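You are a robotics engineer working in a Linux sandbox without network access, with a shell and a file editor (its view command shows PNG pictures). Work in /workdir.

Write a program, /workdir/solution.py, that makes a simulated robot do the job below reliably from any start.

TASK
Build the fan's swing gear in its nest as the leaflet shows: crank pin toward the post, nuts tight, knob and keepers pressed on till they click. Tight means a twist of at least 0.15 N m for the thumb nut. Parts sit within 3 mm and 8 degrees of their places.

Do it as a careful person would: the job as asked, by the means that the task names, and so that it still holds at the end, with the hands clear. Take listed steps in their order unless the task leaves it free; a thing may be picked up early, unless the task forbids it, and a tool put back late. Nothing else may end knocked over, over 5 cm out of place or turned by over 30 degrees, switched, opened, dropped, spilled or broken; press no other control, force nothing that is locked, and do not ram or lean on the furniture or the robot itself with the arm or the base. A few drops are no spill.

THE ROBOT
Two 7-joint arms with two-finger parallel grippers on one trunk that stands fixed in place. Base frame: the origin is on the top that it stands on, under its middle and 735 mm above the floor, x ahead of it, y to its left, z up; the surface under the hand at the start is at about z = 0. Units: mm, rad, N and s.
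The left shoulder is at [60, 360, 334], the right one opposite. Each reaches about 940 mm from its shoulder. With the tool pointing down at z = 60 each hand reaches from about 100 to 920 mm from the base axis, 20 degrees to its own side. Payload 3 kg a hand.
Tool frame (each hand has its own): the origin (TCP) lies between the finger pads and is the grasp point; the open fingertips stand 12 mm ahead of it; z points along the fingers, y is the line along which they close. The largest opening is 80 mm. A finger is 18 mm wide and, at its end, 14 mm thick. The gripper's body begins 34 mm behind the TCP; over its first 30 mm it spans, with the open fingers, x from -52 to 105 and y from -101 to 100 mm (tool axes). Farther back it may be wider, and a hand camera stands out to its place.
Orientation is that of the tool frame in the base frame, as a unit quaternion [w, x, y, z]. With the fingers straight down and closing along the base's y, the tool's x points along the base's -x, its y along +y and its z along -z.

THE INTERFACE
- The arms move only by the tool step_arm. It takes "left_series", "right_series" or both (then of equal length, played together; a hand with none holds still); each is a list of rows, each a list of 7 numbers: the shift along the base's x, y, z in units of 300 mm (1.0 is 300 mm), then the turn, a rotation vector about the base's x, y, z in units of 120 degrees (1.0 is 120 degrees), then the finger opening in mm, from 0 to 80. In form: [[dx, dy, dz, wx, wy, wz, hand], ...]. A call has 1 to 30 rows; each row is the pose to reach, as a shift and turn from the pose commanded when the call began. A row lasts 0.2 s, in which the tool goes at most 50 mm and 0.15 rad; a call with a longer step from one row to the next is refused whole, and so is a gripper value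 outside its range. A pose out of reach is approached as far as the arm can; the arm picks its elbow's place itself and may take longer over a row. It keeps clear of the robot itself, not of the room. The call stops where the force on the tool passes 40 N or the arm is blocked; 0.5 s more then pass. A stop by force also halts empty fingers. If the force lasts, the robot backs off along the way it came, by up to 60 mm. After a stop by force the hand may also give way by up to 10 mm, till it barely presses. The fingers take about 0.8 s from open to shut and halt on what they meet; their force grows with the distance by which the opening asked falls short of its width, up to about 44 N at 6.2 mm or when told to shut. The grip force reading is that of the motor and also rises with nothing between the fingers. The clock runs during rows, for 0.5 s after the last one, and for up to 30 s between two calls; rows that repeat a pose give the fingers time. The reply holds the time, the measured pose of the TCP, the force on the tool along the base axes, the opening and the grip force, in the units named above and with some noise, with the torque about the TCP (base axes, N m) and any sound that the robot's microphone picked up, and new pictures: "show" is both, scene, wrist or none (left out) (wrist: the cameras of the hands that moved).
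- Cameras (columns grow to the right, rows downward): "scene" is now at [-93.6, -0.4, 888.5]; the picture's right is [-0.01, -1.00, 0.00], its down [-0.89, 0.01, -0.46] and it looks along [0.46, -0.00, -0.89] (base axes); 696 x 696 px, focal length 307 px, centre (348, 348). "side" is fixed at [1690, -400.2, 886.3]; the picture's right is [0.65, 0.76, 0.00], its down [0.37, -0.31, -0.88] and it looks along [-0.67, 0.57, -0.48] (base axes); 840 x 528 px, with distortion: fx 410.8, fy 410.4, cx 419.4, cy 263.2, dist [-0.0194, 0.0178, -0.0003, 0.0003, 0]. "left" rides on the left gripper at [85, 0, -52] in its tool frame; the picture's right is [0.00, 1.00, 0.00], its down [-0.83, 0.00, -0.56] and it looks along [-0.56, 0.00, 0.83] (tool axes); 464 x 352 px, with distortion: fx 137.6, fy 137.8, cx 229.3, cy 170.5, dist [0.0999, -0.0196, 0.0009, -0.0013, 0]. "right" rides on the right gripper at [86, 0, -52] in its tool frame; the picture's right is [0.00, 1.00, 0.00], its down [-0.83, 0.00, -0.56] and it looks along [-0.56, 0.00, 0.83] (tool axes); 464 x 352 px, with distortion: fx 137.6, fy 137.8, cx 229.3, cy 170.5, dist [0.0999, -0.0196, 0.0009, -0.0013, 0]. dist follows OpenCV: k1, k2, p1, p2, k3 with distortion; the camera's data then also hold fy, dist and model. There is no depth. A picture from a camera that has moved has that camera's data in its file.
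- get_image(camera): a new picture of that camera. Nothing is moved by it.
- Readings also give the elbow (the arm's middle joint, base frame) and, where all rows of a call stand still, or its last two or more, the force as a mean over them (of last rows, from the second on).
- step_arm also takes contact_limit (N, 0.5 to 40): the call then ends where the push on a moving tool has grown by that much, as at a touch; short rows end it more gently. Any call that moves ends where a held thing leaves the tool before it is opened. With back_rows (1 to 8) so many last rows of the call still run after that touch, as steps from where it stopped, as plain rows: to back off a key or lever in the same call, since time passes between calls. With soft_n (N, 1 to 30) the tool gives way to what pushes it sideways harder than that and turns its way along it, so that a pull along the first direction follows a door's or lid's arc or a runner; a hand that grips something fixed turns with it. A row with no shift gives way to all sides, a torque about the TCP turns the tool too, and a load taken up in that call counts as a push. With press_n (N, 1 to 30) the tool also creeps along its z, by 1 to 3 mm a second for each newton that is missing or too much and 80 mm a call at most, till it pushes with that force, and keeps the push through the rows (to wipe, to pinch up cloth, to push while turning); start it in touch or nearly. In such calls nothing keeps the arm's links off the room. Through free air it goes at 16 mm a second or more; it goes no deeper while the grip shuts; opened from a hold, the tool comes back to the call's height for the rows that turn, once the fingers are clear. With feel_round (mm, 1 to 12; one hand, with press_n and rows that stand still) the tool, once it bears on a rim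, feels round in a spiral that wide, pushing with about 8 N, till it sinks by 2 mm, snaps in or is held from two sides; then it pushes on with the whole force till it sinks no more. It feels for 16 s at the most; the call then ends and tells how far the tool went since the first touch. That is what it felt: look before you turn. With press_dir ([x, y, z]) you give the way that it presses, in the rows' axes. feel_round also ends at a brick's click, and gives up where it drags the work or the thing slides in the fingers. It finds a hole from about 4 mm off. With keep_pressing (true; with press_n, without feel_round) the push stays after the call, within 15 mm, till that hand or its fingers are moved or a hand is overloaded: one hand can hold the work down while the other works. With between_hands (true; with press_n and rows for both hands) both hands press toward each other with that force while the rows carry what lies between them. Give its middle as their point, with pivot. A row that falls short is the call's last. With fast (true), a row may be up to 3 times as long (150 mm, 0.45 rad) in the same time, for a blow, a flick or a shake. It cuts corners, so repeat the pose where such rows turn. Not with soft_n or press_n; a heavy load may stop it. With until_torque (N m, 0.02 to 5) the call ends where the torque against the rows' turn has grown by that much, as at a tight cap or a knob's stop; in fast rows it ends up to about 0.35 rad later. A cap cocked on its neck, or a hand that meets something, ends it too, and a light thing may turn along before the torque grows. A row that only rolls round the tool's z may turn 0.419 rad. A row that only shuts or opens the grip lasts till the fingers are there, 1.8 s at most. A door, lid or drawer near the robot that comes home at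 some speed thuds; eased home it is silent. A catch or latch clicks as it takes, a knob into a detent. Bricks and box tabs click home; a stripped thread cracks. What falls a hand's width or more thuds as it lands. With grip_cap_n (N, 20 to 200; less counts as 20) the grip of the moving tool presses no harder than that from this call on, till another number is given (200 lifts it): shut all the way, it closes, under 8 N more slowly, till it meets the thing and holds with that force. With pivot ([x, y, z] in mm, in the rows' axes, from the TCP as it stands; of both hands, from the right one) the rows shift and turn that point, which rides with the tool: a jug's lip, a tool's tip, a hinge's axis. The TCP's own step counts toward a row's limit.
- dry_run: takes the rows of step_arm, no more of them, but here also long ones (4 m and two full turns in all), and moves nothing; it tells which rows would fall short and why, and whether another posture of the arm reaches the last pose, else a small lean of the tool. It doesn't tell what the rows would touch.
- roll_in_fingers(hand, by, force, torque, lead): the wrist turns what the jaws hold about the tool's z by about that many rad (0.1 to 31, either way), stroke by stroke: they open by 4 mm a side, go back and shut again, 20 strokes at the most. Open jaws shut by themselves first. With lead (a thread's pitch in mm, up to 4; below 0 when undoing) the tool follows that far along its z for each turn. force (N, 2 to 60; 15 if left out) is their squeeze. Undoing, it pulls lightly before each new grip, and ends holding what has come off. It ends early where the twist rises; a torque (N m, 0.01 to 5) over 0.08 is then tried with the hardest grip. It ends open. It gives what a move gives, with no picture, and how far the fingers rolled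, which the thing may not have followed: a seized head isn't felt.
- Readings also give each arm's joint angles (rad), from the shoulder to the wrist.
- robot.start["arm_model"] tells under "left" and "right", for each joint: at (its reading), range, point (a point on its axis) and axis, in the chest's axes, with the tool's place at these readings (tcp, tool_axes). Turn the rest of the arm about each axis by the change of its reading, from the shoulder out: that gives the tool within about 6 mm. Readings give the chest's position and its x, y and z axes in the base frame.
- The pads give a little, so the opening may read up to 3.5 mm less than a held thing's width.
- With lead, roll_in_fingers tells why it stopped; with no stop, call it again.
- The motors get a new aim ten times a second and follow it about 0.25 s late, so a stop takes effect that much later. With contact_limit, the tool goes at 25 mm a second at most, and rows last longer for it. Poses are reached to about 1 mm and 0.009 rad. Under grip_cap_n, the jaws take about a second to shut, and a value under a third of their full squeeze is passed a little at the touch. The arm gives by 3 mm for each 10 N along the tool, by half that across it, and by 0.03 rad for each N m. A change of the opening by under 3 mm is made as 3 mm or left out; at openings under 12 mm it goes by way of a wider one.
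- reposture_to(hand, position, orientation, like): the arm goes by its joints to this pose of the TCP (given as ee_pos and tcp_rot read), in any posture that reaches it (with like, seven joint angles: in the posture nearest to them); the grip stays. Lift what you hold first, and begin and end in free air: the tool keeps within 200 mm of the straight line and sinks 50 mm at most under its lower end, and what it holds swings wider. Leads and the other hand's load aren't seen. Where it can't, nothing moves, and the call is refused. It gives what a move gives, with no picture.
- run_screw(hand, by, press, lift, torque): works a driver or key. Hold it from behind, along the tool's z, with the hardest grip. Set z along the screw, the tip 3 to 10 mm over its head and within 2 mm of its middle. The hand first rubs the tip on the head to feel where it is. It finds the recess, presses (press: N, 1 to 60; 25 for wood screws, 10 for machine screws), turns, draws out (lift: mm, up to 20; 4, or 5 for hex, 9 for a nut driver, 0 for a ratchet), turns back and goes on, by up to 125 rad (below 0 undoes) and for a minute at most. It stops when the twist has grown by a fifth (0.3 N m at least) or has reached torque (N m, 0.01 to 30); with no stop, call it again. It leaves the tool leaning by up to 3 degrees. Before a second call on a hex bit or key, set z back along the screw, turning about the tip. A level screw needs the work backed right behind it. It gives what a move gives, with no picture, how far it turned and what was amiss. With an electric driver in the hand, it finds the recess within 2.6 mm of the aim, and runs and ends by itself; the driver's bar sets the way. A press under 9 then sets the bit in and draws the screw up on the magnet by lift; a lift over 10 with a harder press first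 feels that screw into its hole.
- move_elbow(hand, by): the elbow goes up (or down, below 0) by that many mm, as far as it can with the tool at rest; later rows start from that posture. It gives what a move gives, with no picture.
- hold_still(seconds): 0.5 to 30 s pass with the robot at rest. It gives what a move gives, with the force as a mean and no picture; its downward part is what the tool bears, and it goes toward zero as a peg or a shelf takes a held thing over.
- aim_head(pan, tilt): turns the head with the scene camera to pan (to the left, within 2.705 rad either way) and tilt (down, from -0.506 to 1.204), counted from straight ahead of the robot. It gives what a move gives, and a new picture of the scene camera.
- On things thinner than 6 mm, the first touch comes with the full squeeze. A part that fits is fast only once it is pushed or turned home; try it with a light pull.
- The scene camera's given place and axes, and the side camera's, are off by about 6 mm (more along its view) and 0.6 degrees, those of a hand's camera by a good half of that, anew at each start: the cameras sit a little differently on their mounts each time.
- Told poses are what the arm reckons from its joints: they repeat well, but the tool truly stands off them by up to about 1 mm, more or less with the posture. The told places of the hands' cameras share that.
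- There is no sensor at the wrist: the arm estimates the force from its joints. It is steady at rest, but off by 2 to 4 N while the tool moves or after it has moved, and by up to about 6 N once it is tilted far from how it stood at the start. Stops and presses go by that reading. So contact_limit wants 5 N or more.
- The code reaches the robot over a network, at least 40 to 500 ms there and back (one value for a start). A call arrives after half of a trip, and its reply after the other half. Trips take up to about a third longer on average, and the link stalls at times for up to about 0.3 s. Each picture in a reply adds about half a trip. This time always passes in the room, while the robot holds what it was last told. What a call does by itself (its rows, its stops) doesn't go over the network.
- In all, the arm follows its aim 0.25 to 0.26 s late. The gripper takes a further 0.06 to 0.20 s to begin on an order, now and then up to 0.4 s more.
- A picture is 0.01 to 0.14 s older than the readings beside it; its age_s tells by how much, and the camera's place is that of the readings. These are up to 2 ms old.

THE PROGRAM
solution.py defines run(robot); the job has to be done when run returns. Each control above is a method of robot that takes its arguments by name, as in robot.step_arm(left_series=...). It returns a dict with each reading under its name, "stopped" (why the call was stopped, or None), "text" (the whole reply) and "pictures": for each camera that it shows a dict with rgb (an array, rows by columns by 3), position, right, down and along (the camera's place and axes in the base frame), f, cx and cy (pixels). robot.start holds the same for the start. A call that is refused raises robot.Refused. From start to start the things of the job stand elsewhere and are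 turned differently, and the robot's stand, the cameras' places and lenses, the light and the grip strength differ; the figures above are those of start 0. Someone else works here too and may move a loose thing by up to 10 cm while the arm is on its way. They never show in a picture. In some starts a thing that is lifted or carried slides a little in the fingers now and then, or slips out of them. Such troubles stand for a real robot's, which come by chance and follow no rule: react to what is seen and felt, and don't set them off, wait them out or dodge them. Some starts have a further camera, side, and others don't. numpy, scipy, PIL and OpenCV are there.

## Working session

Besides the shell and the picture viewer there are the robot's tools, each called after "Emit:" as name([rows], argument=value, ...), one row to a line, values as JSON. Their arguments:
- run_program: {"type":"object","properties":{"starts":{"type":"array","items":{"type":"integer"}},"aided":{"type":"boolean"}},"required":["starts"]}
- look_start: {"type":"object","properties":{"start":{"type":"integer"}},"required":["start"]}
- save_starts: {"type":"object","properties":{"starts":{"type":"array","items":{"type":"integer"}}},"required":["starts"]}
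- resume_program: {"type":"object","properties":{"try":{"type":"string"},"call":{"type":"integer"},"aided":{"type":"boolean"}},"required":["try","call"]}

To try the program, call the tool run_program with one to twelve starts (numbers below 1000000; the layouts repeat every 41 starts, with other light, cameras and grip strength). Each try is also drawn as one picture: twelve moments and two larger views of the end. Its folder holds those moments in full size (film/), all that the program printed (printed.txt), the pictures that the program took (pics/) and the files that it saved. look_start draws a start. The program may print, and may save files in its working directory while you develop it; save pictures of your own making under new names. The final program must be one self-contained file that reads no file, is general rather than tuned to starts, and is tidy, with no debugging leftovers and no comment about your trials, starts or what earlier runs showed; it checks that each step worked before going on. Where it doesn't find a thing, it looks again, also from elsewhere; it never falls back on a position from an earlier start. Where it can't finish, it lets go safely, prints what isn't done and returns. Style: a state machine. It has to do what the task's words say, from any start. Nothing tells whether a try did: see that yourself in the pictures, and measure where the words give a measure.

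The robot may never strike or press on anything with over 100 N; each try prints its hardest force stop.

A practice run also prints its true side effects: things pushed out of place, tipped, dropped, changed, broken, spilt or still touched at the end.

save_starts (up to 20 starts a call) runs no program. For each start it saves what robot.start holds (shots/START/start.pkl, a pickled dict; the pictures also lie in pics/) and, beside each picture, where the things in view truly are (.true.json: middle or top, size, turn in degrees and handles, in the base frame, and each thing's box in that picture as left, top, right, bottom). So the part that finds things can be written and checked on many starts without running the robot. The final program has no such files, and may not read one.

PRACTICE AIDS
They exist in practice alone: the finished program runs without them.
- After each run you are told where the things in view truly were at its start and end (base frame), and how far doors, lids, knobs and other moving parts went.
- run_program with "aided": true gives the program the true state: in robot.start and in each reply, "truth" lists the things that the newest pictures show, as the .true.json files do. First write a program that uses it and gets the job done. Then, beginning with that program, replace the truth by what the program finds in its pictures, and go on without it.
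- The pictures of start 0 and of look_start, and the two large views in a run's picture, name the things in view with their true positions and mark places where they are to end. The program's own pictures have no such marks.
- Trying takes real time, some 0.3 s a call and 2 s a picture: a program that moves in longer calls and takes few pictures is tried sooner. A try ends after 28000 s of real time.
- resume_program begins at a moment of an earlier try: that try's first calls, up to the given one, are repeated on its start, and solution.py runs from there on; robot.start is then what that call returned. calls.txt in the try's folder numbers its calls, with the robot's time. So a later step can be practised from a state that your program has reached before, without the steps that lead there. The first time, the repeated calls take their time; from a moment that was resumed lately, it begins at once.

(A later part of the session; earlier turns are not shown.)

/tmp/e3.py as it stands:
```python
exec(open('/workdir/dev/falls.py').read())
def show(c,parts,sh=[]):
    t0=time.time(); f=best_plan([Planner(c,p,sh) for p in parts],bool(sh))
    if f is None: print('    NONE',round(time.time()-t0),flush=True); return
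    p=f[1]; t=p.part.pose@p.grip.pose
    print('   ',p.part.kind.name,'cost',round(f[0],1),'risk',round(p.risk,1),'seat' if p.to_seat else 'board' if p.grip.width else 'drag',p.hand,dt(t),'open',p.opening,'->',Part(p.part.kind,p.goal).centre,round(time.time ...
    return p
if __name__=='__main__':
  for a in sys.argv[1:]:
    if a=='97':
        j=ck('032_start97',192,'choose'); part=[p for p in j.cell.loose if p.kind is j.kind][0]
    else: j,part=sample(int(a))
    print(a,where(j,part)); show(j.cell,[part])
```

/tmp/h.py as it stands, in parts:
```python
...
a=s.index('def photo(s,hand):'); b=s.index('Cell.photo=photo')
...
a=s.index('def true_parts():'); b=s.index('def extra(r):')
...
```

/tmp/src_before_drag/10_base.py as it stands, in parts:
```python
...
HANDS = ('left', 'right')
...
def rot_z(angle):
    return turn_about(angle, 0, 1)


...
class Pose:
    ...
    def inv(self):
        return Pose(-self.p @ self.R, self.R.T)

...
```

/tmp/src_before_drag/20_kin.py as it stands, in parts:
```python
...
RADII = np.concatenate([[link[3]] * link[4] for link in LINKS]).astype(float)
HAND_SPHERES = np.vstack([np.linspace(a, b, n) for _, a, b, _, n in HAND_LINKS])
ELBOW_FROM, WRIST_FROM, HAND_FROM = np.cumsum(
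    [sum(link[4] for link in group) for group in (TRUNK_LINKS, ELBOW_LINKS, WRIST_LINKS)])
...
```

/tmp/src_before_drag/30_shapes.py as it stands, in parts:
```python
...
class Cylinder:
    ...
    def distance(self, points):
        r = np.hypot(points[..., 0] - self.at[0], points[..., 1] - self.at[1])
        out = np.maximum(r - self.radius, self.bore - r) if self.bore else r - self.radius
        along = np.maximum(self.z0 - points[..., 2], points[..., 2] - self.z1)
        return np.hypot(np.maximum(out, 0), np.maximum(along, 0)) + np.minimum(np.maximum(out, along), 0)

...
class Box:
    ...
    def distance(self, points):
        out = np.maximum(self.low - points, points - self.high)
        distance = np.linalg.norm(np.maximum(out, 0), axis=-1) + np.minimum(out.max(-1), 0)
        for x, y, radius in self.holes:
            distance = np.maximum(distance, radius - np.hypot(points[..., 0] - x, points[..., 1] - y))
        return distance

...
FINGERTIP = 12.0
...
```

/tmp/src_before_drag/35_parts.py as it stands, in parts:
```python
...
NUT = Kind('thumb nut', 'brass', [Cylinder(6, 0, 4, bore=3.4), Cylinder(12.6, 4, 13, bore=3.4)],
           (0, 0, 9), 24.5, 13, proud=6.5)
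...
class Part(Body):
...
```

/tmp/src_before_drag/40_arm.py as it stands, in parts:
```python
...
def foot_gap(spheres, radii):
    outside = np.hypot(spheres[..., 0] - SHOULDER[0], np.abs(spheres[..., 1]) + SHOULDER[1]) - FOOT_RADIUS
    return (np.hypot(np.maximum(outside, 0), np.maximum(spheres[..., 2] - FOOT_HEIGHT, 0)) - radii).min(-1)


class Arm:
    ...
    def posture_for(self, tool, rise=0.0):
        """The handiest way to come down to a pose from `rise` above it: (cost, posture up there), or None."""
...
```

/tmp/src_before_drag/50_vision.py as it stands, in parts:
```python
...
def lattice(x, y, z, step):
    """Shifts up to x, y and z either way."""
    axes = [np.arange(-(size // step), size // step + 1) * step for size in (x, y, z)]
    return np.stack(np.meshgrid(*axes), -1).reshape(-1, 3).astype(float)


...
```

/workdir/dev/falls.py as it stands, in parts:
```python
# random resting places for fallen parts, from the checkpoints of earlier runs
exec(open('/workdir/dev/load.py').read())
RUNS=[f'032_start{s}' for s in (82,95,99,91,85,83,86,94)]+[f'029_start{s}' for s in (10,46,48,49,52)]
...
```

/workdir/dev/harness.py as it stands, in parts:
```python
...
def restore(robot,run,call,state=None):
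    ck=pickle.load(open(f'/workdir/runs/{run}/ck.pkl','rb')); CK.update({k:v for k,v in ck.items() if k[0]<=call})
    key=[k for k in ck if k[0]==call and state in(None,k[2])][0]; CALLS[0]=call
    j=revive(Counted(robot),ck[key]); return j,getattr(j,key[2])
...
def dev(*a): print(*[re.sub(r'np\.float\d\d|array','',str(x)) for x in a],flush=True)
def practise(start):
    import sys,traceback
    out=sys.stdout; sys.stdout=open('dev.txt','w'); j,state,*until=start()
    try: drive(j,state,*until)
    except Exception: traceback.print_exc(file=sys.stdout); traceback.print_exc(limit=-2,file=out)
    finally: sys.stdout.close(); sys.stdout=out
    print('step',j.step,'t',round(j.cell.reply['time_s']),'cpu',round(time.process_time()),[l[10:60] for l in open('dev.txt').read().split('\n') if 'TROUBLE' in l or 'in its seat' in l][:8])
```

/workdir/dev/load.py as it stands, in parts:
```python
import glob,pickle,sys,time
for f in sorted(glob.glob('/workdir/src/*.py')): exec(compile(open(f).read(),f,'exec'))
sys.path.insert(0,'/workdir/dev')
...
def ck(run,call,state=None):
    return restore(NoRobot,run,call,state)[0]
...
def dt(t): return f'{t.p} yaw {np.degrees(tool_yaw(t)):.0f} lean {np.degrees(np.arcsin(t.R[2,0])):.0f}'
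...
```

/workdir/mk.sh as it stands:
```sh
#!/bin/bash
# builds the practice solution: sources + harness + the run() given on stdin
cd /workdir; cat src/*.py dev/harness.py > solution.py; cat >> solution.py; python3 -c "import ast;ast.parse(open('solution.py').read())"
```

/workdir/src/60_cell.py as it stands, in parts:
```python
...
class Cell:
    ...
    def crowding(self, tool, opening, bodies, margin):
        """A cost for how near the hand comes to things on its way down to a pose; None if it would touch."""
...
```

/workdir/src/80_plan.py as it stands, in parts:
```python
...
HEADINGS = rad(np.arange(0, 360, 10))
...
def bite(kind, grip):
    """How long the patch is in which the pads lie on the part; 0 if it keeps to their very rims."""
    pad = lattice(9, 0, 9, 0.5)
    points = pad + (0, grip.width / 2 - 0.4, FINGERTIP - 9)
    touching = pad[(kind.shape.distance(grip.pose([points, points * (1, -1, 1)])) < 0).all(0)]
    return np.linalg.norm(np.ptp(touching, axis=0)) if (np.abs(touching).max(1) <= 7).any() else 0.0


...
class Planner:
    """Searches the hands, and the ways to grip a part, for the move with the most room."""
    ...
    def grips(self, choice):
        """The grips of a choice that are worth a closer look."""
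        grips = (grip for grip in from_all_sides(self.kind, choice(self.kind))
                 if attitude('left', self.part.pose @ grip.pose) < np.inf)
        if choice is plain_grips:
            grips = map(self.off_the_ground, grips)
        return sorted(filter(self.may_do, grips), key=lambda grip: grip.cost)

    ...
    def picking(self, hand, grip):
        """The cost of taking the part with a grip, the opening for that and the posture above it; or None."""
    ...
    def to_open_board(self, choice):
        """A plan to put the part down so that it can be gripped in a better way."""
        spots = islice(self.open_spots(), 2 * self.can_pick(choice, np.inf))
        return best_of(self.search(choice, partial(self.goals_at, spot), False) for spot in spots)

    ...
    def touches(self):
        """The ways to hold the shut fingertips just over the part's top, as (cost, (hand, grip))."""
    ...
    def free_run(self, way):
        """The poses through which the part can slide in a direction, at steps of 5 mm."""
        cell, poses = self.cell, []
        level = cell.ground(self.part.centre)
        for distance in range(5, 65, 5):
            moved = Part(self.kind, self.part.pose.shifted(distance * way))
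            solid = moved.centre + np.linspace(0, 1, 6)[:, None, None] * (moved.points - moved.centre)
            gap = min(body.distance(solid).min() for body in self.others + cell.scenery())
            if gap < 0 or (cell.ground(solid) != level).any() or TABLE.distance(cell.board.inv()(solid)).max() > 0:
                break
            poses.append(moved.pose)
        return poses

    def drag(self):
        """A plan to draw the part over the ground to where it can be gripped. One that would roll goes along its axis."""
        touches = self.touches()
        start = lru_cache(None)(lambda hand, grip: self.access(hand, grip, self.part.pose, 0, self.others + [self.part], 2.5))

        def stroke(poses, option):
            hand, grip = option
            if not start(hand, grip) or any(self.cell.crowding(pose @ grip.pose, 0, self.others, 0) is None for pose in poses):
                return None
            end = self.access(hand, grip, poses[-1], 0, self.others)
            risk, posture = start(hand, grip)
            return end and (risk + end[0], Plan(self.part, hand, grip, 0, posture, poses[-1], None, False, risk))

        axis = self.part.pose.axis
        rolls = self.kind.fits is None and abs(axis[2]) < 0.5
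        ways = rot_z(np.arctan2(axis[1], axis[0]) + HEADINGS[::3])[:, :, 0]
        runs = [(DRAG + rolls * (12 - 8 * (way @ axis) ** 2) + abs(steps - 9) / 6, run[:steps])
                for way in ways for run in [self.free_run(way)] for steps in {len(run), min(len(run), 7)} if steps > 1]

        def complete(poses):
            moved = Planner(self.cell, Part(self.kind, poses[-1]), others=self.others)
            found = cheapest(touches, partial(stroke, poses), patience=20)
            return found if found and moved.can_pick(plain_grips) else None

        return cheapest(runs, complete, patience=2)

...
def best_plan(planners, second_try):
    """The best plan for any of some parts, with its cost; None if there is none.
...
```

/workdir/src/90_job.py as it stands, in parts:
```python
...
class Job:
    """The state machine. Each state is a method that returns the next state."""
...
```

```bash
cd /workdir; cat > /tmp/e5.py <<'E'
src=open('/workdir/dev/load.py').read().replace('/workdir/src/*.py','/tmp/src_before_drag/*.py'); exec(src)
j=ck('029_start17',425,'choose'); c=j.cell; parts=[p for p in c.loose if p.kind is j.kind]
f=best_plan([Planner(c,p,j.seat,[]) for p in parts],False); p=f[1]; t=p.part.pose@p.grip.pose
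print(f[0],p.risk,p.hand,dt(t),p.opening,p.grip.width,bite(p.part.kind,p.grip),p.grip.pose.inv()(p.part.centre*0+p.part.kind.shape.centre),foot_gap(t(HAND_SPHERES),RADII[HAND_FROM:]))
kind,grip=p.part.kind,p.grip
pad = lattice(9, 0, 9, 0.5); points = pad + (0, grip.width / 2 - 0.4, FINGERTIP - 9)
touching = pad[(kind.shape.distance(grip.pose([points, points * (1, -1, 1)])) < 0).all(0)]
print(touching.min(0),touching.max(0),np.abs(touching).max(1).min())
print(c.board.p,np.degrees(c.board.yaw))
E
python3 /tmp/e5.py; cat src/20_kin.py | sed -n 60,115p
```

```text
    wrist = R @ rot_z(-q7)
    line = p - HAND_LENGTH * R[:, 2] + WRIST_OFFSET * wrist[:, :, 0] - SHOULDER
    span, line = np.linalg.norm(line, axis=1), unit(line)
    upper, fore = np.hypot(ELBOW_OFFSET, UPPER_ARM), np.hypot(ELBOW_OFFSET, FOREARM)
    upper_bend, fore_bend = np.arctan2(ELBOW_OFFSET, UPPER_ARM), np.arctan2(ELBOW_OFFSET, FOREARM)
    across, along = (line * wrist[:, :, 0]).sum(1), line @ R[:, 2]
    found = []
    with np.errstate(invalid='ignore'):
        q4 = np.pi + upper_bend + fore_bend - np.arccos((upper ** 2 + fore ** 2 - span ** 2) / (2 * upper * fore))
        off_line = np.arccos((fore ** 2 + span ** 2 - upper ** 2) / (2 * fore * span)) + fore_bend
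        for wrist_side in (1, -1):
            q6 = -np.arctan2(across, along) - wrist_side * np.arccos(np.cos(off_line) / np.hypot(across, along))
            forearm = wrist @ rot_y(-q6)
            z = forearm[:, :, 2]
            x = -unit(line - z * (line * z).sum(1)[:, None])
            y = np.cross(z, x)
            q5 = np.arctan2((forearm[:, :, 0] * y).sum(1), (forearm[:, :, 0] * x).sum(1))
            arm = np.stack([x, y, z], -1) @ rot_y(-q4)
            for side in (1, -1):
                q1 = np.arctan2(side * arm[:, 1, 2], side * arm[:, 0, 2])
                q3 = np.arctan2(side * arm[:, 2, 1], -side * arm[:, 2, 0])
                found.append(np.stack([q1, side * np.arccos(arm[:, 2, 2]), q3, q4, q5, wrap(q6), q7], 1))
        found = np.vstack(found)
        return found[((found > JOINT_LOW) & (found < JOINT_HIGH)).all(1)]


def jacobian(hand, q):
    """Tool twist per joint, with 300 mm counted as one radian."""
    p, R = forward(hand, q + np.vstack([np.zeros(7), 1e-4 * np.eye(7)]))
    return np.hstack([(p[1:] - p[0]) / 300, rot_log(R[1:] @ R[0].T)]).T / 1e-4


def follow(hand, q, goal):
    """The postures along a straight tool move made with the least joint motion, or None."""
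    path = [np.array(q, float)]
    for _ in range(80):
        p, R = forward(hand, path[-1])
        twist = np.r_[(goal.p - p) / 300, rot_log(goal.R @ R.T)]
        size = np.linalg.norm(twist)
        if size < 2e-3:
        J = jacobian(hand, path[-1])
        step = J.T @ np.linalg.solve(J @ J.T + 1e-5 * np.eye(6), twist * min(1, 0.08 / size))
        if np.abs(step).max() > 0.6:
            break
        path.append(path[-1] + step)
    return None


def joint_margin(q):
    return np.minimum(q - JOINT_LOW, JOINT_HIGH - q).min(-1)


def sphere_gap(a, radii_a, b, radii_b):
    distance = np.linalg.norm(a[..., :, None, :] - b[..., None, :, :], axis=-1)
    return (distance - radii_a[:, None] - radii_b).min((-1, -2))Traceback (most recent call last):
  File "/tmp/e5.py", line 3, in <module>
    f=best_plan([Planner(c,p,j.seat,[]) for p in parts],False); p=f[1]; t=p.part.pose@p.grip.pose
                                                                  ~^^^
TypeError: 'NoneType' object is not subscriptable
```

```bash
cd /workdir; cat > /tmp/e6.py <<'E'
exec(open('/tmp/e3.py').read().split("if __name__")[0])
j=ck('029_start17',425,'choose'); c=j.cell; part=[p for p in c.loose if p.kind is j.kind][0]
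pl=Planner(c,part)
T=pl.touches(); ok=[]
fg=[foot_gap((part.pose@g.pose)(HAND_SPHERES),RADII[HAND_FROM:]) for cost,(h,g) in T]
print(len(T),np.sort(fg)[-10:])
for (cost,(h,g)),f in sorted(zip(T,fg),key=lambda a:-a[1])[:40]:
    t=part.pose@g.pose
    print(round(cost,1),h,dt(t),round(f,1),c.crowding(t,0,pl.others+[part],2.5),bool(c.arms[h].posture_for(t,0)),bool(c.arms[h].posture_for(t,90)))
for way in rot_z(HEADINGS[::3])[:,:,0]: print(way,len(pl.free_run(way)))
E
python3 /tmp/e6.py; sed -n 1,50p src/20_kin.py; grep -n "def fingertips" -B22 -A25 src/30_shapes.py
```

```text
2916 [-5.22 -5.22 -4.96 -4.96 -4.69 -4.69 -4.37 -4.37 -4.18 -4.18]
2.6 left [ 185.38 -394.75   30.91] yaw -20 lean 50 -4.2 1.3592843931170684 False False
2.7 right [ 185.38 -394.75   30.91] yaw -20 lean 50 -4.2 1.3592843931170684 True True
2.6 left [ 185.59 -393.59   30.91] yaw 0 lean 50 -4.4 None False False
2.6 right [ 185.59 -393.59   30.91] yaw 0 lean 50 -4.4 None True True
2.5 left [ 184.79 -395.78   30.91] yaw -40 lean 50 -4.7 None False False
2.7 right [ 184.79 -395.78   30.91] yaw -40 lean 50 -4.7 None True True
2.5 left [ 183.38 -398.75   30.91] yaw -20 lean 50 -5.0 1.329478749796942 False False
2.7 right [ 183.38 -398.75   30.91] yaw -20 lean 50 -5.0 1.329478749796942 True True
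2.6 left [ 183.59 -397.59   30.91] yaw 0 lean 50 -5.2 None False False
2.6 right [ 183.59 -397.59   30.91] yaw 0 lean 50 -5.2 None True True
2.5 left [ 182.79 -399.78   30.91] yaw -40 lean 50 -5.4 None False False
2.7 right [ 182.79 -399.78   30.91] yaw -40 lean 50 -5.4 None True True
2.7 left [ 185.38 -392.42   30.91] yaw 20 lean 50 -5.6 None False False
2.6 right [ 185.38 -392.42   30.91] yaw 20 lean 50 -5.6 None True True
2.2 left [ 180.5  -392.97   31.19] yaw 160 lean -30 -6.0 0.8213999999998216 False False
2.1 right [ 180.5  -392.97   31.19] yaw 160 lean -30 -6.0 0.8213999999998216 False False
2.1 left [ 180.39 -393.59   31.19] yaw 180 lean -30 -6.5 1.010221090054055 False False
2.1 right [ 180.39 -393.59   31.19] yaw 180 lean -30 -6.5 1.010221090054055 False False
2.1 left [ 178.5  -396.97   31.19] yaw 160 lean -30 -6.8 0.8213999999998198 False False
2.0 right [ 178.5  -396.97   31.19] yaw 160 lean -30 -6.8 0.8213999999998198 False False
2.5 left [ 183.38 -390.75   30.91] yaw -20 lean 50 -7.1 1.0246314872938873 False False
2.7 right [ 183.38 -390.75   30.91] yaw -20 lean 50 -7.1 1.0246314872938873 False False
2.7 left [ 183.38 -396.42   30.91] yaw 20 lean 50 -7.3 None False False
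2.5 right [ 183.38 -396.42   30.91] yaw 20 lean 50 -7.3 None False False
2.6 left [ 183.59 -389.59   30.91] yaw 0 lean 50 -7.3 None False False
2.6 right [ 183.59 -389.59   30.91] yaw 0 lean 50 -7.3 None False False
2.2 left [ 180.81 -392.43   31.19] yaw 140 lean -30 -7.4 0.8213999999998216 False False
2.0 right [ 180.81 -392.43   31.19] yaw 140 lean -30 -7.4 0.8213999999998216 False False
2.1 left [ 178.39 -397.59   31.19] yaw 180 lean -30 -7.5 0.9859116333824924 False False
2.1 right [ 178.39 -397.59   31.19] yaw 180 lean -30 -7.5 0.9859116333824924 False False
2.5 left [ 182.79 -391.78   30.91] yaw -40 lean 50 -7.7 None False False
2.7 right [ 182.79 -391.78   30.91] yaw -40 lean 50 -7.7 None False False
2.2 left [ 178.81 -396.43   31.19] yaw 140 lean -30 -7.9 0.8213999999997836 False False
2.0 right [ 178.81 -396.43   31.19] yaw 140 lean -30 -7.9 0.8213999999997836 False False
2.7 left [ 183.38 -388.42   30.91] yaw 20 lean 50 -8.1 None False False
2.5 right [ 183.38 -388.42   30.91] yaw 20 lean 50 -8.1 None False False
2.6 left [ 179.38 -400.75   30.91] yaw -20 lean 50 -8.1 0.9883749525937242 False False
2.7 right [ 179.38 -400.75   30.91] yaw -20 lean 50 -8.1 0.9883749525937242 False False
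2.6 left [ 179.59 -399.59   30.91] yaw 0 lean 50 -8.4 None False False
2.6 right [ 179.59 -399.59   30.91] yaw 0 lean 50 -8.4 None False False
[1. 0. 0.] 2
[0.87 0.5  0.  ] 2
[0.5  0.87 0.  ] 4
[0. 1. 0.] 12
[-0.5   0.87  0.  ] 12
[-0.87  0.5   0.  ] 7
[-1.  0.  0.] 7
[-0.87 -0.5   0.  ] 12
[-0.5  -0.87  0.  ] 12
[-0. -1.  0.] 12
[ 0.5  -0.87  0.  ] 4
[ 0.87 -0.5   0.  ] 2


# ---------------------------------------------------------------- the arms' kinematics
# Joint angles are those of the readings. The left arm is the right one's mirror image.

MIRROR = {'right': vec(1, 1, 1), 'left': vec(1, -1, 1)}
SHOULDER = vec(60, -360, 334)
JOINT_LOW = vec(-2.862, -1.728, -2.862, 0.105, -2.862, -0.576, -3.648)
JOINT_HIGH = vec(2.862, 1.728, 2.862, 3.037, 2.862, 3.124, 2.077)
UPPER_ARM, FOREARM, ELBOW_OFFSET, WRIST_OFFSET, HAND_LENGTH = 316.0, 384.0, 82.5, 88.0, 207.0

# Capsules round the links: frame, one end, other end, radius, number of spheres that stand for it.
TRUNK_LINKS = [('base', (0, 0, -334), (0, 0, -50), 60, 7), ('shoulder', (0, -62, 0), (0, 62, 0), 58, 4),
               ('upper', (0, 0, 96), (0, 0, 246), 60, 4)]
ELBOW_LINKS = [('elbow', (0, -58, 0), (0, 58, 0), 55, 3), ('forearm', (0, 0, -310), (0, 0, -210), 57, 3)]
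WRIST_LINKS = [('forearm', (0, 80, -200), (0, 80, -20), 32, 6), ('forearm', (0, -10, 0), (0, 70, 0), 48, 3),
               ('tool', (0, 0, -252), (0, 0, -140), 44, 4)]
HAND_LINKS = [('tool', (0, -73, -62), (0, 73, -62), 36, 6), ('tool', (78, 0, -69), (78, 0, -69), 33, 1),
              ('tool', (-12, 0, -85), (-12, 0, -59), 46, 2), ('tool', (0, -28, 8), (0, 28, 8), 12, 4)]
LINKS = TRUNK_LINKS + ELBOW_LINKS + WRIST_LINKS + HAND_LINKS
RADII = np.concatenate([[link[3]] * link[4] for link in LINKS]).astype(float)
HAND_SPHERES = np.vstack([np.linspace(a, b, n) for _, a, b, _, n in HAND_LINKS])
ELBOW_FROM, WRIST_FROM, HAND_FROM = np.cumsum(
    [sum(link[4] for link in group) for group in (TRUNK_LINKS, ELBOW_LINKS, WRIST_LINKS)])


def link_frames(q):
    """Origin and axes of each link of the right arm, for one or many postures."""
    q = np.asarray(q, float)
    shoulder = rot_z(q[..., 0]) @ rot_y(q[..., 1])
    upper = shoulder @ rot_z(q[..., 2])
    elbow = upper @ rot_y(q[..., 3])
    forearm = elbow @ rot_z(q[..., 4])
    wrist = forearm @ rot_y(q[..., 5])
    at_elbow = SHOULDER + upper @ vec(ELBOW_OFFSET, 0, UPPER_ARM)
    at_wrist = at_elbow + elbow @ vec(-ELBOW_OFFSET, 0, FOREARM)
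    at_shoulder = SHOULDER + 0 * at_elbow
    return {'base': (at_shoulder, np.eye(3) + 0 * upper), 'shoulder': (at_shoulder, shoulder),
            'upper': (at_shoulder, upper), 'elbow': (at_elbow, elbow), 'forearm': (at_wrist, forearm),
            'tool': (at_wrist + wrist @ vec(-WRIST_OFFSET, 0, HAND_LENGTH), wrist @ rot_z(q[..., 6]))}


def forward(hand, q):
    """Position and axes of the tool."""
    p, R = link_frames(q)['tool']
    return p * MIRROR[hand], R * np.outer(MIRROR[hand], MIRROR[hand])


def arm_spheres(hand, q):
    frames = link_frames(q)
168-        live = np.flatnonzero(np.linalg.norm(np.cross(self.shape.centre - points, toward), axis=1) < self.shape.radius)
169-        while len(live):
170-            gap = self.shape.distance(points[live] + travelled[live, None] * toward[live])
171-            hidden[live] = gap < -0.15
172-            travelled[live] += np.maximum(gap, 1.5)
173-            live = live[~hidden[live] & (travelled[live] < length[live] - 25)]
174-        return hidden
175-
176-
177-FINGERTIP = 12.0
178-
179-
180-def hand_solids(opening):
181-    """The gripper in its tool frame: body, camera, the lump opposite it, and the fingers."""
182-    solids = [Box((-30, 30), (-101, 101), (-100, -34)), Box((70, 105), (-20, 20), (-75, -50)),
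183-              Box((-52, -30), (-20, 20), (-90, -44))]
184-    for side in (1, -1):
185-        for x, y, z in ((9, (0, 14), (-6, FINGERTIP)), (10, (3, 22), (-20, -6)), (11, (6, 27), (-34, -20))):
186-            solids.append(Box((-x, x), side * (opening / 2 + vec(*y)), z))
187-    return solids
188-
189-
190:def fingertips(opening):
191-    return list(product((-9, 9), (-opening / 2 - 14, opening / 2 + 14), [FINGERTIP]))
192-
193-
194-@lru_cache
195-def hand_corners(opening):
196-    return np.vstack([box.grid(1000) for box in hand_solids(opening)])
197-
198-
199-@lru_cache
200-def hand_points(opening):
201-    """Points on the gripper's surface, in its tool frame."""
202-    solids = hand_solids(opening)
203-    return np.vstack([box.grid(6) for box in solids[:3]] + [box.grid(4) for box in solids[3:]])
```

```bash
cd /workdir; cat > /tmp/e6.py <<'E'
exec(open('/tmp/e3.py').read().split("if __name__")[0])
j=ck('029_start17',425,'choose'); c=j.cell; part=[p for p in c.loose if p.kind is j.kind][0]
pl=Planner(c,part)
print([ (b.kind.name,b.centre) for b in c.loose])
for way in rot_z(HEADINGS[::3])[:,:,0]:
    run=pl.free_run(way)
    if len(run)<4: continue
    m=Planner(c,Part(NUT,run[-1]),others=pl.others)
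    best=[min([f[0] for g in m.grips(ch)[:600] for h in HANDS for f in [m.picking(h,g)] if f],default=None) for ch in (plain_grips,)]
    print(way,len(run),run[-1].p,best,flush=True)
E
timeout 550 python3 /tmp/e6.py
```

```text
[('link', array([ 335.08, -249.98,   23.2 ])), ('keeper', array([ 470.94, -270.16,   18.5 ])), ('keeper', array([ 335.42, -404.59,   18.5 ])), ('pull knob', array([ 260.75, -368.5 ,   21.5 ])), ('thumb nut', array([ 176.18, -393.59,    7.2 ]))]
[0.5  0.87 0.  ] 4 [ 186.18 -376.27   13.7 ] [None]
[0. 1. 0.] 12 [ 176.18 -333.59   13.7 ] [None]
[-0.5   0.87  0.  ] 12 [ 146.18 -341.62   13.7 ] [None]
[-0.87  0.5   0.  ] 7 [ 145.87 -376.09   13.7 ] [None]
[-1.  0.  0.] 7 [ 141.18 -393.59   13.7 ] [None]
[-0.87 -0.5   0.  ] 12 [ 124.22 -423.59   13.7 ] [None]
[-0.5  -0.87  0.  ] 12 [ 146.18 -445.55   13.7 ] [None]
[-0. -1.  0.] 12 [ 176.18 -453.59   13.7 ] [np.float64(13.213207253740197)]
[ 0.5  -0.87  0.  ] 4 [ 186.18 -410.91   13.7 ] [None]
```

```bash
cd /workdir; python3 - <<'E'
p='src/80_plan.py'; s=open(p).read()
s=s.replace("for distance in range(5, 65, 5):","for distance in range(5, 115, 5):")
s=s.replace("for steps in {len(run), min(len(run), 7)} if steps > 1]","for steps in {min(len(run), most) for most in (7, 12, 22)} if steps > 1]")
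open(p,'w').write(s)
E
cat > /tmp/e7.py <<'E'
exec(open('/tmp/e3.py').read().split("if __name__")[0])
j=ck('029_start17',425,'choose'); c=j.cell; parts=[p for p in c.loose if p.kind is j.kind]
show(c,parts)
E
(timeout 500 python3 /tmp/e7.py > /tmp/o1 2>&1 & timeout 500 python3 /tmp/e3.py 276 444 > /tmp/o2 2>&1; wait); cat /tmp/o1 /tmp/o2
./mk.sh <<'E'
def run(robot):
    def start():
        j,state=restore(robot,'032_start97',192,'choose'); return j,state,lambda j,n: j.step>4
    practise(start)
E
```

```text
    thumb nut cost 19.4 risk 9.8 drag right [ 185.38 -394.75   30.91] yaw -20 lean 50 open 0 -> [ 132.39 -494.49    7.2 ] 16 s
276 pull knob [ 171. -369.   10.] z-0.00 r112 [(185, 'keeper'), (200, 'fix')] edge 18
    NONE 12
444 pull knob [ 167. -373.   10.] z-0.00 r108 [(187, 'keeper'), (206, 'fix')] edge 20
    NONE 11
```

Emit:
resume_program(try="032_start97", call=192, aided=true)

```text
start 97: the program ran to its end; ended at 723 s after 121 calls; force stops 0; side effects: none; picture: runs/034_start97/film.png
truly, at the start (base frame, mm): worm shaft middle [295.0, 70.0, 26.0], turned -90.0 degrees; clutch spindle middle [270.0, 150.0, 44.0], turned -90.0 degrees; idler gear middle [314.0, 245.0, 23.0], turned 109.0 degrees; crank gear middle [324.0, 153.0, 44.0], turned -123.0 degrees; worm gear middle [487.0, -165.0, 20.0], turned -125.0 degrees; gear case lid middle [471.0, -379.0, 23.0], turned -8.0 degrees; swing link middle [335.0, -300.0, 23.0], turned -90.0 degrees; thumb nut middle [178.0, -288.0, 12.0], turned 90.0 degrees; thumb nut middle [240.0, -518.0, 19.0], turned 16.0 degrees; pull knob middle [212.0, -471.0, 21.0], turned 51.0 degrees; link keeper middle [367.0, -526.0, 8.0], turned 3.0 degrees; link keeper middle [367.0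, -411.0, 18.0], turned -4.0 degrees; swing gear leaflet middle [632.0, -100.0, 133.0], turned -90.0 degrees; gear case middle [360.0, -118.0, 45.0], turned -90.0 degrees; swing gear board middle [360.0, -100.0, 14.0], turned -90.0 degrees
truly, at the end (base frame, mm): worm shaft middle [354.0, -49.0, 33.0], turned -90.0 degrees; clutch spindle middle [360.0, -67.0, 47.0], turned -79.0 degrees; idler axle middle [360.0, -93.0, 35.0], turned -163.0 degrees; idler gear middle [360.0, -93.0, 35.0], turned 99.0 degrees; crank gear middle [360.0, -123.0, 47.0], turned -96.0 degrees; worm gear middle [487.0, -165.0, 20.0], turned -125.0 degrees; clutch spring middle [244.0, -303.0, 17.0], turned -23.0 degrees; gear case lid middle [471.0, -379.0, 23.0], turned -8.0 degrees; swing link middle [335.0, -300.0, 23.0], turned -90.0 degrees; thumb nut middle [178.0, -288.0, 12.0], turned 90.0 degrees; thumb nut middle [240.0, -518.0, 19.0], turned 16.0 degrees; pull knob middle [212.0, -471.0, 21.0], turned 51.0 degrees; gear case middle [360.0, -118.0, 45.0], turned -90.0 degrees; swing gear board middle [360.0, -100.0, 14.0], turned -90.0 degrees; swing gear leaflet middle [632.0, -100.0, 133.0], turned -90.0 degrees
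step 5 t 722 cpu 81 []
```

```bash
cd /workdir; grep -v "near\|inspect" runs/034_start97/dev.txt | cut -c1-200 | head -60
./mk.sh <<'E'
def run(robot):
    todo=[(10,'board'),(10,'drag'),(8,'drag'),(11,'drag'),(7,'drag'),(2,'board'),(2,'drag'),(2,'board'),(12,'drag'),(6,'drag')]
    def choose(s):
        if not todo: return s.finish
        s.step,how=todo.pop(0); s.setbacks=0
        part=[p for p in s.cell.loose if p.kind is s.kind][0]; pl=Planner(s.cell,part)
        f=pl.drag() if how=='drag' else pl.to_open_board(plain_grips)
        if f is None: dev('  NOPLAN',s.kind.name,how); return s.choose
        s.plan,s.part,s.blocks=f[1],part,0
        dev('  TEST',s.kind.name,how,round(f[0],1),part.centre,part.pose.axis,'->',Part(part.kind,s.plan.goal).centre,s.plan.hand,dt(part.pose@s.plan.grip.pose))
        return s.approach
    Job.choose=choose
    def start():
        j,state=restore(robot,'032_start97',192,'choose'); return j,state
    practise(start)
E
```

```text
[192] t=452 cpu=0 pic=0 step 1 idler axle: choose
  plan 8.34 False risk 0.3 right [326.09 154.83  60.97] yaw 40 lean 22 -> [433.17 196.34  53.87] yaw 30 lean -15
[192] t=452 cpu=65 pic=0 step 1 idler axle: approach
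[198] t=494 cpu=66 pic=1 step 1 idler axle: grip
  width 20.6 [-2.6  0.4  0.5] [ 0.03  0.38 -0.26]
  in hand TRUE [(([1.33, 0.  , 0.1 ]), (-123.0, 0))]
[201] t=498 cpu=66 pic=2 step 1 idler axle: carry
[205] t=507 cpu=66 pic=2 step 1 idler axle: set_down
[208] t=513 cpu=66 pic=2 step 1 idler axle: find_again
  fit crank gear [441.35 198.65  37.14] [-0.55 -0.37  0.75] -123 [1.08 0.73 0.65] [(([440., 198.,  37.]), -131.0, 40)]
[215] t=524 cpu=68 pic=4 step 1 idler axle: survey
[215] t=524 cpu=68 pic=4 step 1 idler axle: choose
  plan 8.03 True risk 0.4 right [331.25 175.21  27.77] yaw 160 lean -30 -> [360.32 -80.01  49.16] yaw 90 lean 60
[215] t=524 cpu=71 pic=4 step 1 idler axle: approach
[219] t=536 cpu=71 pic=5 step 1 idler axle: grip
  touched [-0.09  0.29 -0.37] [0.2 0.4 1.3]
  width 4.6 [0.2 1.1 1.1] [-0.09  0.19 -0.37]
  in hand TRUE [(([-0.81,  1.08, -0.97]), (-110.0, 90))]
[222] t=543 cpu=71 pic=6 step 1 idler axle: carry
[226] t=554 cpu=71 pic=6 step 1 idler axle: align
  in hand TRUE [(([ 0.39,  0.37, -0.35]), (-166.0, 0))]
  case [-0.27  0.34 -0.76] 0.68 error [ -1.26   0.29 -18.03] [ 0.01  0.24 -0.21]
  in hand TRUE [(([0.19, 1.1 , 0.1 ]), (-166.0, 0))]
  case [-0.01  0.55 -0.8 ] 0.69 error [  0.15   0.21 -12.46] [ 0.03 -0.11  0.06]
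[229] t=555 cpu=71 pic=8 step 1 idler axle: insert
  short by 9.19 [-1.12 -0.56] [-0.5  0.3  2.3]
  felt, short by -0.21 [1.18 0.34] [-3.1  0.2  1.7] ["right joints allow a turn about the tool's z of: [2.793, -3.84]", 'the right tool went since the first touch: [2.1, 1.0, -0.9]', 'stopped in row 3
[232] t=567 cpu=71 pic=8 step 1 idler axle: release
[233] t=569 cpu=71 pic=8 step 1 idler axle: verify
[241] t=583 cpu=72 pic=10 step 1 idler axle: next_step
[241] t=583 cpu=72 pic=10 step 2 clutch spindle: choose
  plan 0.36 True risk 0.3 right [270.68 150.99  59.93] yaw 40 lean 0 -> [360.34 -67.15  62.93] yaw 50 lean 0
[241] t=583 cpu=73 pic=10 step 2 clutch spindle: approach
[246] t=596 cpu=73 pic=11 step 2 clutch spindle: grip
  width 7.8 [-0.4 -1.6  1.1] [-0.14 -0.    0.25]
  in hand TRUE [(([ 1.59,  0.32, -0.39]), (-90.0, 0))]
[249] t=600 cpu=73 pic=12 step 2 clutch spindle: carry
[252] t=609 cpu=73 pic=12 step 2 clutch spindle: align
  in hand TRUE [(([ 2.11,  0.57, -0.62]), (-79.0, 0))]
  case [ 0.92  0.45 -0.12] 0.71 error [  0.52   1.19 -17.01] [ 0.36 -0.17  0.04]
  in hand TRUE [(([ 2.08,  0.72, -0.42]), (-79.0, 0))]
  case [ 0.81  0.53 -0.23] 0.65 error [  0.22   0.12 -13.31] [-0.08 -0.04  0.06]
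[255] t=611 cpu=73 pic=14 step 2 clutch spindle: insert
  short by 0.27 [0.29 0.24] [-0.9 -0.2  2.4]
[256] t=614 cpu=73 pic=14 step 2 clutch spindle: release
[257] t=615 cpu=73 pic=14 step 2 clutch spindle: verify
[265] t=628 cpu=74 pic=16 step 2 clutch spindle: next_step
[265] t=628 cpu=74 pic=16 step 3 idler gear: choose
  plan 1.93 True risk 0.3 right [314.43 245.27  35.93] yaw 50 lean 0 -> [360.3  -93.15  47.93] yaw 40 lean 0
[265] t=628 cpu=78 pic=16 step 3 idler gear: approach
[270] t=644 cpu=78 pic=17 step 3 idler gear: grip
  width 13.7 [-1.1  0.1  0.9] [ 0.    0.01 -0.08]
  in hand TRUE [(([1.08, 0.38, 0.32]), (109.0, 0))]
[273] t=647 cpu=78 pic=18 step 3 idler gear: carry
[276] t=655 cpu=78 pic=18 step 3 idler gear: align
  in hand TRUE [(([1.54, 0.79, 0.05]), (98.0, 0))]
  case [ 0.94  0.46 -0.04] 0.75 error [  0.51   0.88 -37.99] [ 0.11 -0.04  0.24]
  in hand TRUE [(([ 0.67,  0.47, -0.13]), (99.0, 0))]
  case [0.75 0.42 0.03] 0.7 error [  0.2    0.15 -33.75] [ 0.08 -0.04 -0.28]
[279] t=657 cpu=78 pic=20 step 3 idler gear: insert
```

Emit:
resume_program(try="032_start97", call=192, aided=true)

```text
start 97: the program ran to its end; ended at 962 s after 190 calls; force stops 0; side effects: none; picture: runs/035_start97/film.png
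truly, at the start (base frame, mm): worm shaft middle [295.0, 70.0, 26.0], turned -90.0 degrees; clutch spindle middle [270.0, 150.0, 44.0], turned -90.0 degrees; idler gear middle [314.0, 245.0, 23.0], turned 109.0 degrees; crank gear middle [324.0, 153.0, 44.0], turned -123.0 degrees; worm gear middle [487.0, -165.0, 20.0], turned -125.0 degrees; gear case lid middle [471.0, -379.0, 23.0], turned -8.0 degrees; swing link middle [335.0, -300.0, 23.0], turned -90.0 degrees; thumb nut middle [178.0, -288.0, 12.0], turned 90.0 degrees; thumb nut middle [240.0, -518.0, 19.0], turned 16.0 degrees; pull knob middle [212.0, -471.0, 21.0], turned 51.0 degrees; link keeper middle [367.0, -526.0, 8.0], turned 3.0 degrees; link keeper middle [367.0, -411.0, 18.0], turned -4.0 degrees; swing gear leaflet middle [632.0, -100.0, 133.0], turned -90.0 degrees; gear case middle [360.0, -118.0, 45.0], turned -90.0 degrees; swing gear board middle [360.0, -100.0, 14.0], turned -90.0 degrees
truly, at the end (base frame, mm): worm shaft middle [354.0, -49.0, 33.0], turned -90.0 degrees; clutch spindle middle [440.0, 197.0, 18.0], turned 95.0 degrees; idler gear middle [314.0, 245.0, 23.0], turned 109.0 degrees; crank gear middle [324.0, 153.0, 44.0], turned -123.0 degrees; worm gear middle [487.0, -165.0, 20.0], turned -125.0 degrees; clutch spring middle [246.0, -294.0, 18.0], turned -39.0 degrees; gear case lid middle [471.0, -379.0, 23.0], turned -8.0 degrees; swing link middle [380.0, -280.0, 15.0], turned -30.0 degrees; thumb nut middle [178.0, -288.0, 12.0], turned 90.0 degrees; thumb nut middle [240.0, -518.0, 19.0], turned 16.0 degrees; pull knob middle [221.0, -487.0, 22.0], turned 37.0 degrees; link keeper middle [368.0, -528.0, 6.0], turned 2.0 degrees
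step 6 t 962 cpu 124 []
```

```bash
cd /workdir; grep -v "inspect\|: survey\|: find_again\|: approach\|: choose" runs/035_start97/dev.txt | cut -c1-200
```

```text
  TEST link board 3.4 [ 334.98 -299.12   22.43] [0. 0. 1.] -> [ 410.01 -279.23   14.63] left [ 334.98 -299.11   32.93] yaw -90 lean 0
  near [ 0.07 -0.75  0.11] [ 0.    0.   -0.16] 0.73 [ 335.05 -299.87   22.54] [(([ 335., -300.,   23.]), -90.0, 0)]
[199] t=471 cpu=3 pic=1 step 10 link: grip
  width 10.7 [ 0.6 -0.1  1.3] [-0.05  0.26  0.16]
  in hand TRUE [(([-0.72,  0.26, -0.88]), (-91.0, 0))]
[202] t=474 cpu=3 pic=2 step 10 link: carry
[205] t=482 cpu=3 pic=2 step 10 link: set_down
  fit link [ 410.17 -278.86   15.52] [0. 0. 1.] -31 [1.69 0.76 0.82] [(([ 410., -280.,   15.]), -30.0, 0)]
  TEST link drag 5.0 [ 410.17 -278.86   14.43] [0. 0. 1.] -> [ 365.17 -278.86   14.43] left [ 410.17 -278.86   31.53] yaw -40 lean 0
[220] t=520 cpu=11 pic=4 step 10 link: drag
  touched [ 0.33 -0.34 -2.83] [-0.2 -1.   1.1]
  pressing [ 0.33 -0.44 -2.83] [-0.4 -0.3  2.9]
  dragged [-45.   0.   0.] [-45.   0.   0.] [3.4 0.  3.2]
  fit link [ 380.56 -279.37   15.7 ] [0. 0. 1.] 150 [1.72 0.76 0.81] [(([ 380., -280.,   15.]), -30.0, 0)]
  NOPLAN thumb nut drag
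  TEST pull knob drag 11.1 [ 212.84 -470.46   20.73] [0. 0. 1.] -> [ 230.34 -500.77   20.73] right [ 226.21 -475.14   45.51] yaw 20 lean -10
[239] t=580 cpu=30 pic=6 step 11 pull knob: drag
  touched [-0.41 -0.16 -1.81] [-2.2  0.   0.7]
  pressing [-0.51 -0.26 -1.81] [-2.7 -0.7  8.5]
  dragged [ 17.5  -30.31   0.  ] [ 17.5  -30.31   0.  ] [-2.5  1.6 -1.6]
    end -1 0.53 0.96
  fit pull knob [ 220.95 -486.32   21.53] [ 0.62 -0.78  0.  ] 39 [1.59 0.81 0.59] [(([ 221., -487.,   22.]), 37.0, 90)]
    end -1 0.52 1.0
  fit pull knob [ 221.51 -486.71   21.84] [ 0.61 -0.79 -0.  ] -143 [1.62 0.81 0.63] [(([ 221., -487.,   22.]), 37.0, 90)]
  NOPLAN lid drag
  TEST clutch spindle board 7.9 [270.68 150.99  43.43] [0. 0. 1.] -> [440.76 200.73  22.5 ] left [267.9  146.19  56.22] yaw -120 lean 68
  near [ 0.09  0.24 -0.05] [0. 0. 0.] 0.74 [270.77 151.24  43.37] [(([270., 150.,  44.]), -90.0, 0)]
[260] t=650 cpu=57 pic=10 step 2 clutch spindle: grip
  width 7.1 [-1.  -1.3  0.7] [ 0.31  0.36 -0.17]
  in hand TRUE [(([-1.  ,  0.16, -2.53]), (-90.0, 0))]
[263] t=655 cpu=57 pic=11 step 2 clutch spindle: carry
[267] t=667 cpu=57 pic=11 step 2 clutch spindle: set_down
  fit clutch spindle [439.36 203.14  18.13] [-0.99 -0.03 -0.1 ] -143 [1.22 0.66 0.55] [(([440., 203.,  18.]), 94.0, 95)]
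  TEST clutch spindle drag 9.4 [439.36 203.14  18.01] [-0.99 -0.03 -0.1 ] -> [484.34 204.62  18.01] left [455.36 203.14  42.43] yaw -40 lean -0
[283] t=705 cpu=64 pic=13 step 2 clutch spindle: drag
  touched [ 1.14  0.06 -4.03] [ 0.3 -0.1  1.9]
  pressing [ 1.54  0.06 -4.13] [0.5 0.2 3.1]
  dragged [25.4  0.5  3.5] [44.98  1.48  0.  ] [ 0.2 -1.7 -1. ]
  fit clutch spindle [437.05 208.19  17.81] [-0.99  0.14 -0.1 ] 136 [1.35 0.66 0.62] [(([438., 208.,  18.]), 86.0, 95)]
  TEST clutch spindle board 3.5 [437.05 208.19  18.01] [-0.99  0.14 -0.1 ] -> [440.76 200.73  19.63] left [427.   209.61  25.51] yaw -8 lean 2
  near [0.34 0.47 0.  ] [0.   0.   0.46] 0.75 [437.36 208.41  18.01] [(([438., 208.,  18.]), 86.0, 95)]
[300] t=758 cpu=83 pic=16 step 2 clutch spindle: grip
  touched [-0.19 -0.75 -1.01] [-0.4  0.2  3.1]
  width 6.7 [0.7 0.  0.6] [-0.19 -0.75 -1.01]
  in hand TRUE [(([-0.89, -0.45, -0.09]), (85.0, 95))]
[303] t=766 cpu=83 pic=17 step 2 clutch spindle: carry
[306] t=773 cpu=83 pic=17 step 2 clutch spindle: set_down
  fit clutch spindle [439.85 197.26  18.33] [-1.    0.03 -0.1 ] 34 [1.3  0.66 0.65] [(([440., 197.,  18.]), 95.0, 95)]
  TEST keeper drag 5.8 [ 367.76 -525.66    5.73] [0. 0. 1.] -> [ 367.76 -560.66    5.73] right [ 367.76 -525.66   26.13] yaw 40 lean 0
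[322] t=813 cpu=90 pic=19 step 12 keeper: drag
  touched [-0.26 -0.34 -1.83] [-1.2  1.   0.7]
  pressing [-0.16 -0.44 -1.83] [-3.6  0.2  9.8]
  dragged [ 0.1 -3.7  1. ] [  0. -35.   0.] [-3.2 -3.6  6.4]
    end 1 0.95 1.1
    end 1 0.67 1.03
  fit keeper [ 368.78 -527.8     5.13] [0. 0. 1.] 0 [1.76 0.71 0.85] [(([ 368., -528.,    6.]), 2.0, 0), (([ 367., -411.,   18.]), -4.0, 0)]
    end 1 0.95 1.08
    end 1 0.67 1.03
    end 1 0.83 1.01
  fit keeper [ 368.97 -527.69    4.88] [0. 0. 1.] 0 [1.66 0.7  0.77] [(([ 368., -528.,    6.]), 2.0, 0), (([ 367., -411.,   18.]), -4.0, 0)]
  TEST clutch spring drag 6.6 [ 244.49 -302.49   16.78] [0. 0. 1.] -> [ 274.81 -284.99   16.78] left [ 249.49 -302.49   36.23] yaw -140 lean 0
[346] t=889 cpu=117 pic=22 step 6 clutch spring: drag
  touched [ 0.01  0.09 -2.03] [1.  0.3 2.1]
  pressing [ 0.01 -0.01 -2.03] [1.  0.9 4. ]
  dragged [30.31 17.5   0.  ] [30.31 17.5   0.  ] [-0.7 -0.8  0.2]
  fit clutch spring [ 245.48 -295.19   15.61] [0. 0. 1.] 0 [0.55 0.18 0.46] [(([ 246., -294.,   18.]), -39.0, 90)]
  fit clutch spring [ 245.41 -293.1    18.05] [0.53 0.85 0.  ] 148 [0.74 0.3  0.47] [(([ 246., -294.,   18.]), -39.0, 90)]
  sighting clutch spring [ 247.03 -292.45   16.93] 0.28
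  fit clutch spring [ 244.58 -294.     18.06] [-0.61 -0.79  0.  ] -38 [0.59 0.26 0.45] [(([ 246., -294.,   18.]), -39.0, 90)]
  fit clutch spring [ 245.83 -294.11   17.92] [-0.68 -0.73  0.  ] -43 [0.8  0.35 0.42] [(([ 246., -294.,   18.]), -39.0, 90)]
[379] t=954 cpu=124 pic=29 step 6 clutch spring: finish
The swing gear is built.
```

```bash
cd /workdir; cat /tmp/f1.py; ls -lt /tmp/*.txt /tmp/f*.o* /tmp/o* 2>/dev/null | head -20; cat /tmp/sl.py
```

```text
exec(open('/workdir/dev/falls.py').read())
for seed in range(int(sys.argv[1]),int(sys.argv[2]),2):
    j,part=sample(seed); c=j.cell; pl=Planner(c,part,j.seat,[]); t0=time.time()
    res='plain' if pl.can_pick(plain_grips) else 'edge' if pl.can_pick(edge_grips) else None
    if not res:
        res='NONE'
        for p in c.loose:
            if p is not part and np.linalg.norm(p.centre-part.centre)<130 and Planner(c,part,j.seat,[],c.things(part,p)).can_pick(plain_grips): res='blocker '+p.kind.name; break
    print(seed,res,'|',where(j,part),round(time.time()-t0),flush=True)
-rw-r--r-- 1 agent agent    196 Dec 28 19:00 /tmp/o2
-rw-r--r-- 1 agent agent    127 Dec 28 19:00 /tmp/o1
-rw-r--r-- 1 agent agent   2114 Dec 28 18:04 /tmp/f2b.txt
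-rw-r--r-- 1 agent agent   2140 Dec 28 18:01 /tmp/f2a.txt
-rw-r--r-- 1 agent agent  24863 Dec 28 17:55 /tmp/f1a.txt
-rw-r--r-- 1 agent agent  24887 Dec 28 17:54 /tmp/f1b.txt
-rw-r--r-- 1 agent agent   8549 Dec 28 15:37 /tmp/e2a.txt
-rw-r--r-- 1 agent agent   8503 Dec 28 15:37 /tmp/e2b.txt
-rw-r--r-- 1 agent agent 732395 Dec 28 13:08 /tmp/o.png
-rw-r--r-- 1 agent agent   5850 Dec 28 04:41 /tmp/B.txt
-rw-r--r-- 1 agent agent   4704 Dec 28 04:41 /tmp/A.txt
import glob,re
for f in sorted(glob.glob('/workdir/runs/0[23]*_start*/dev.txt')):
    L=open(f).read().split('\n'); plan=None
    for i,l in enumerate(L):
        if l.startswith('  plan'): plan=l
        if l.startswith('['): st=l
        if 'TROUBLE' in l and ('held thing' in l or 'do not hold' in l):
            kind=re.search(r'step \d+ (.*):',st)[1]
            fit=next((x for x in L[i:i+80] if x.startswith('  fit '+kind)),'')
            print(f.split('/')[3],kind,st.split(':')[-1],'left' if 'held thing' in l else 'nohold',re.search(r'\[[^]]*\] yaw \S+ lean \S+',plan)[0] if plan else None,'->',re.sub(r'\s+',' ',fit[6+len(kind):])[:52])
```

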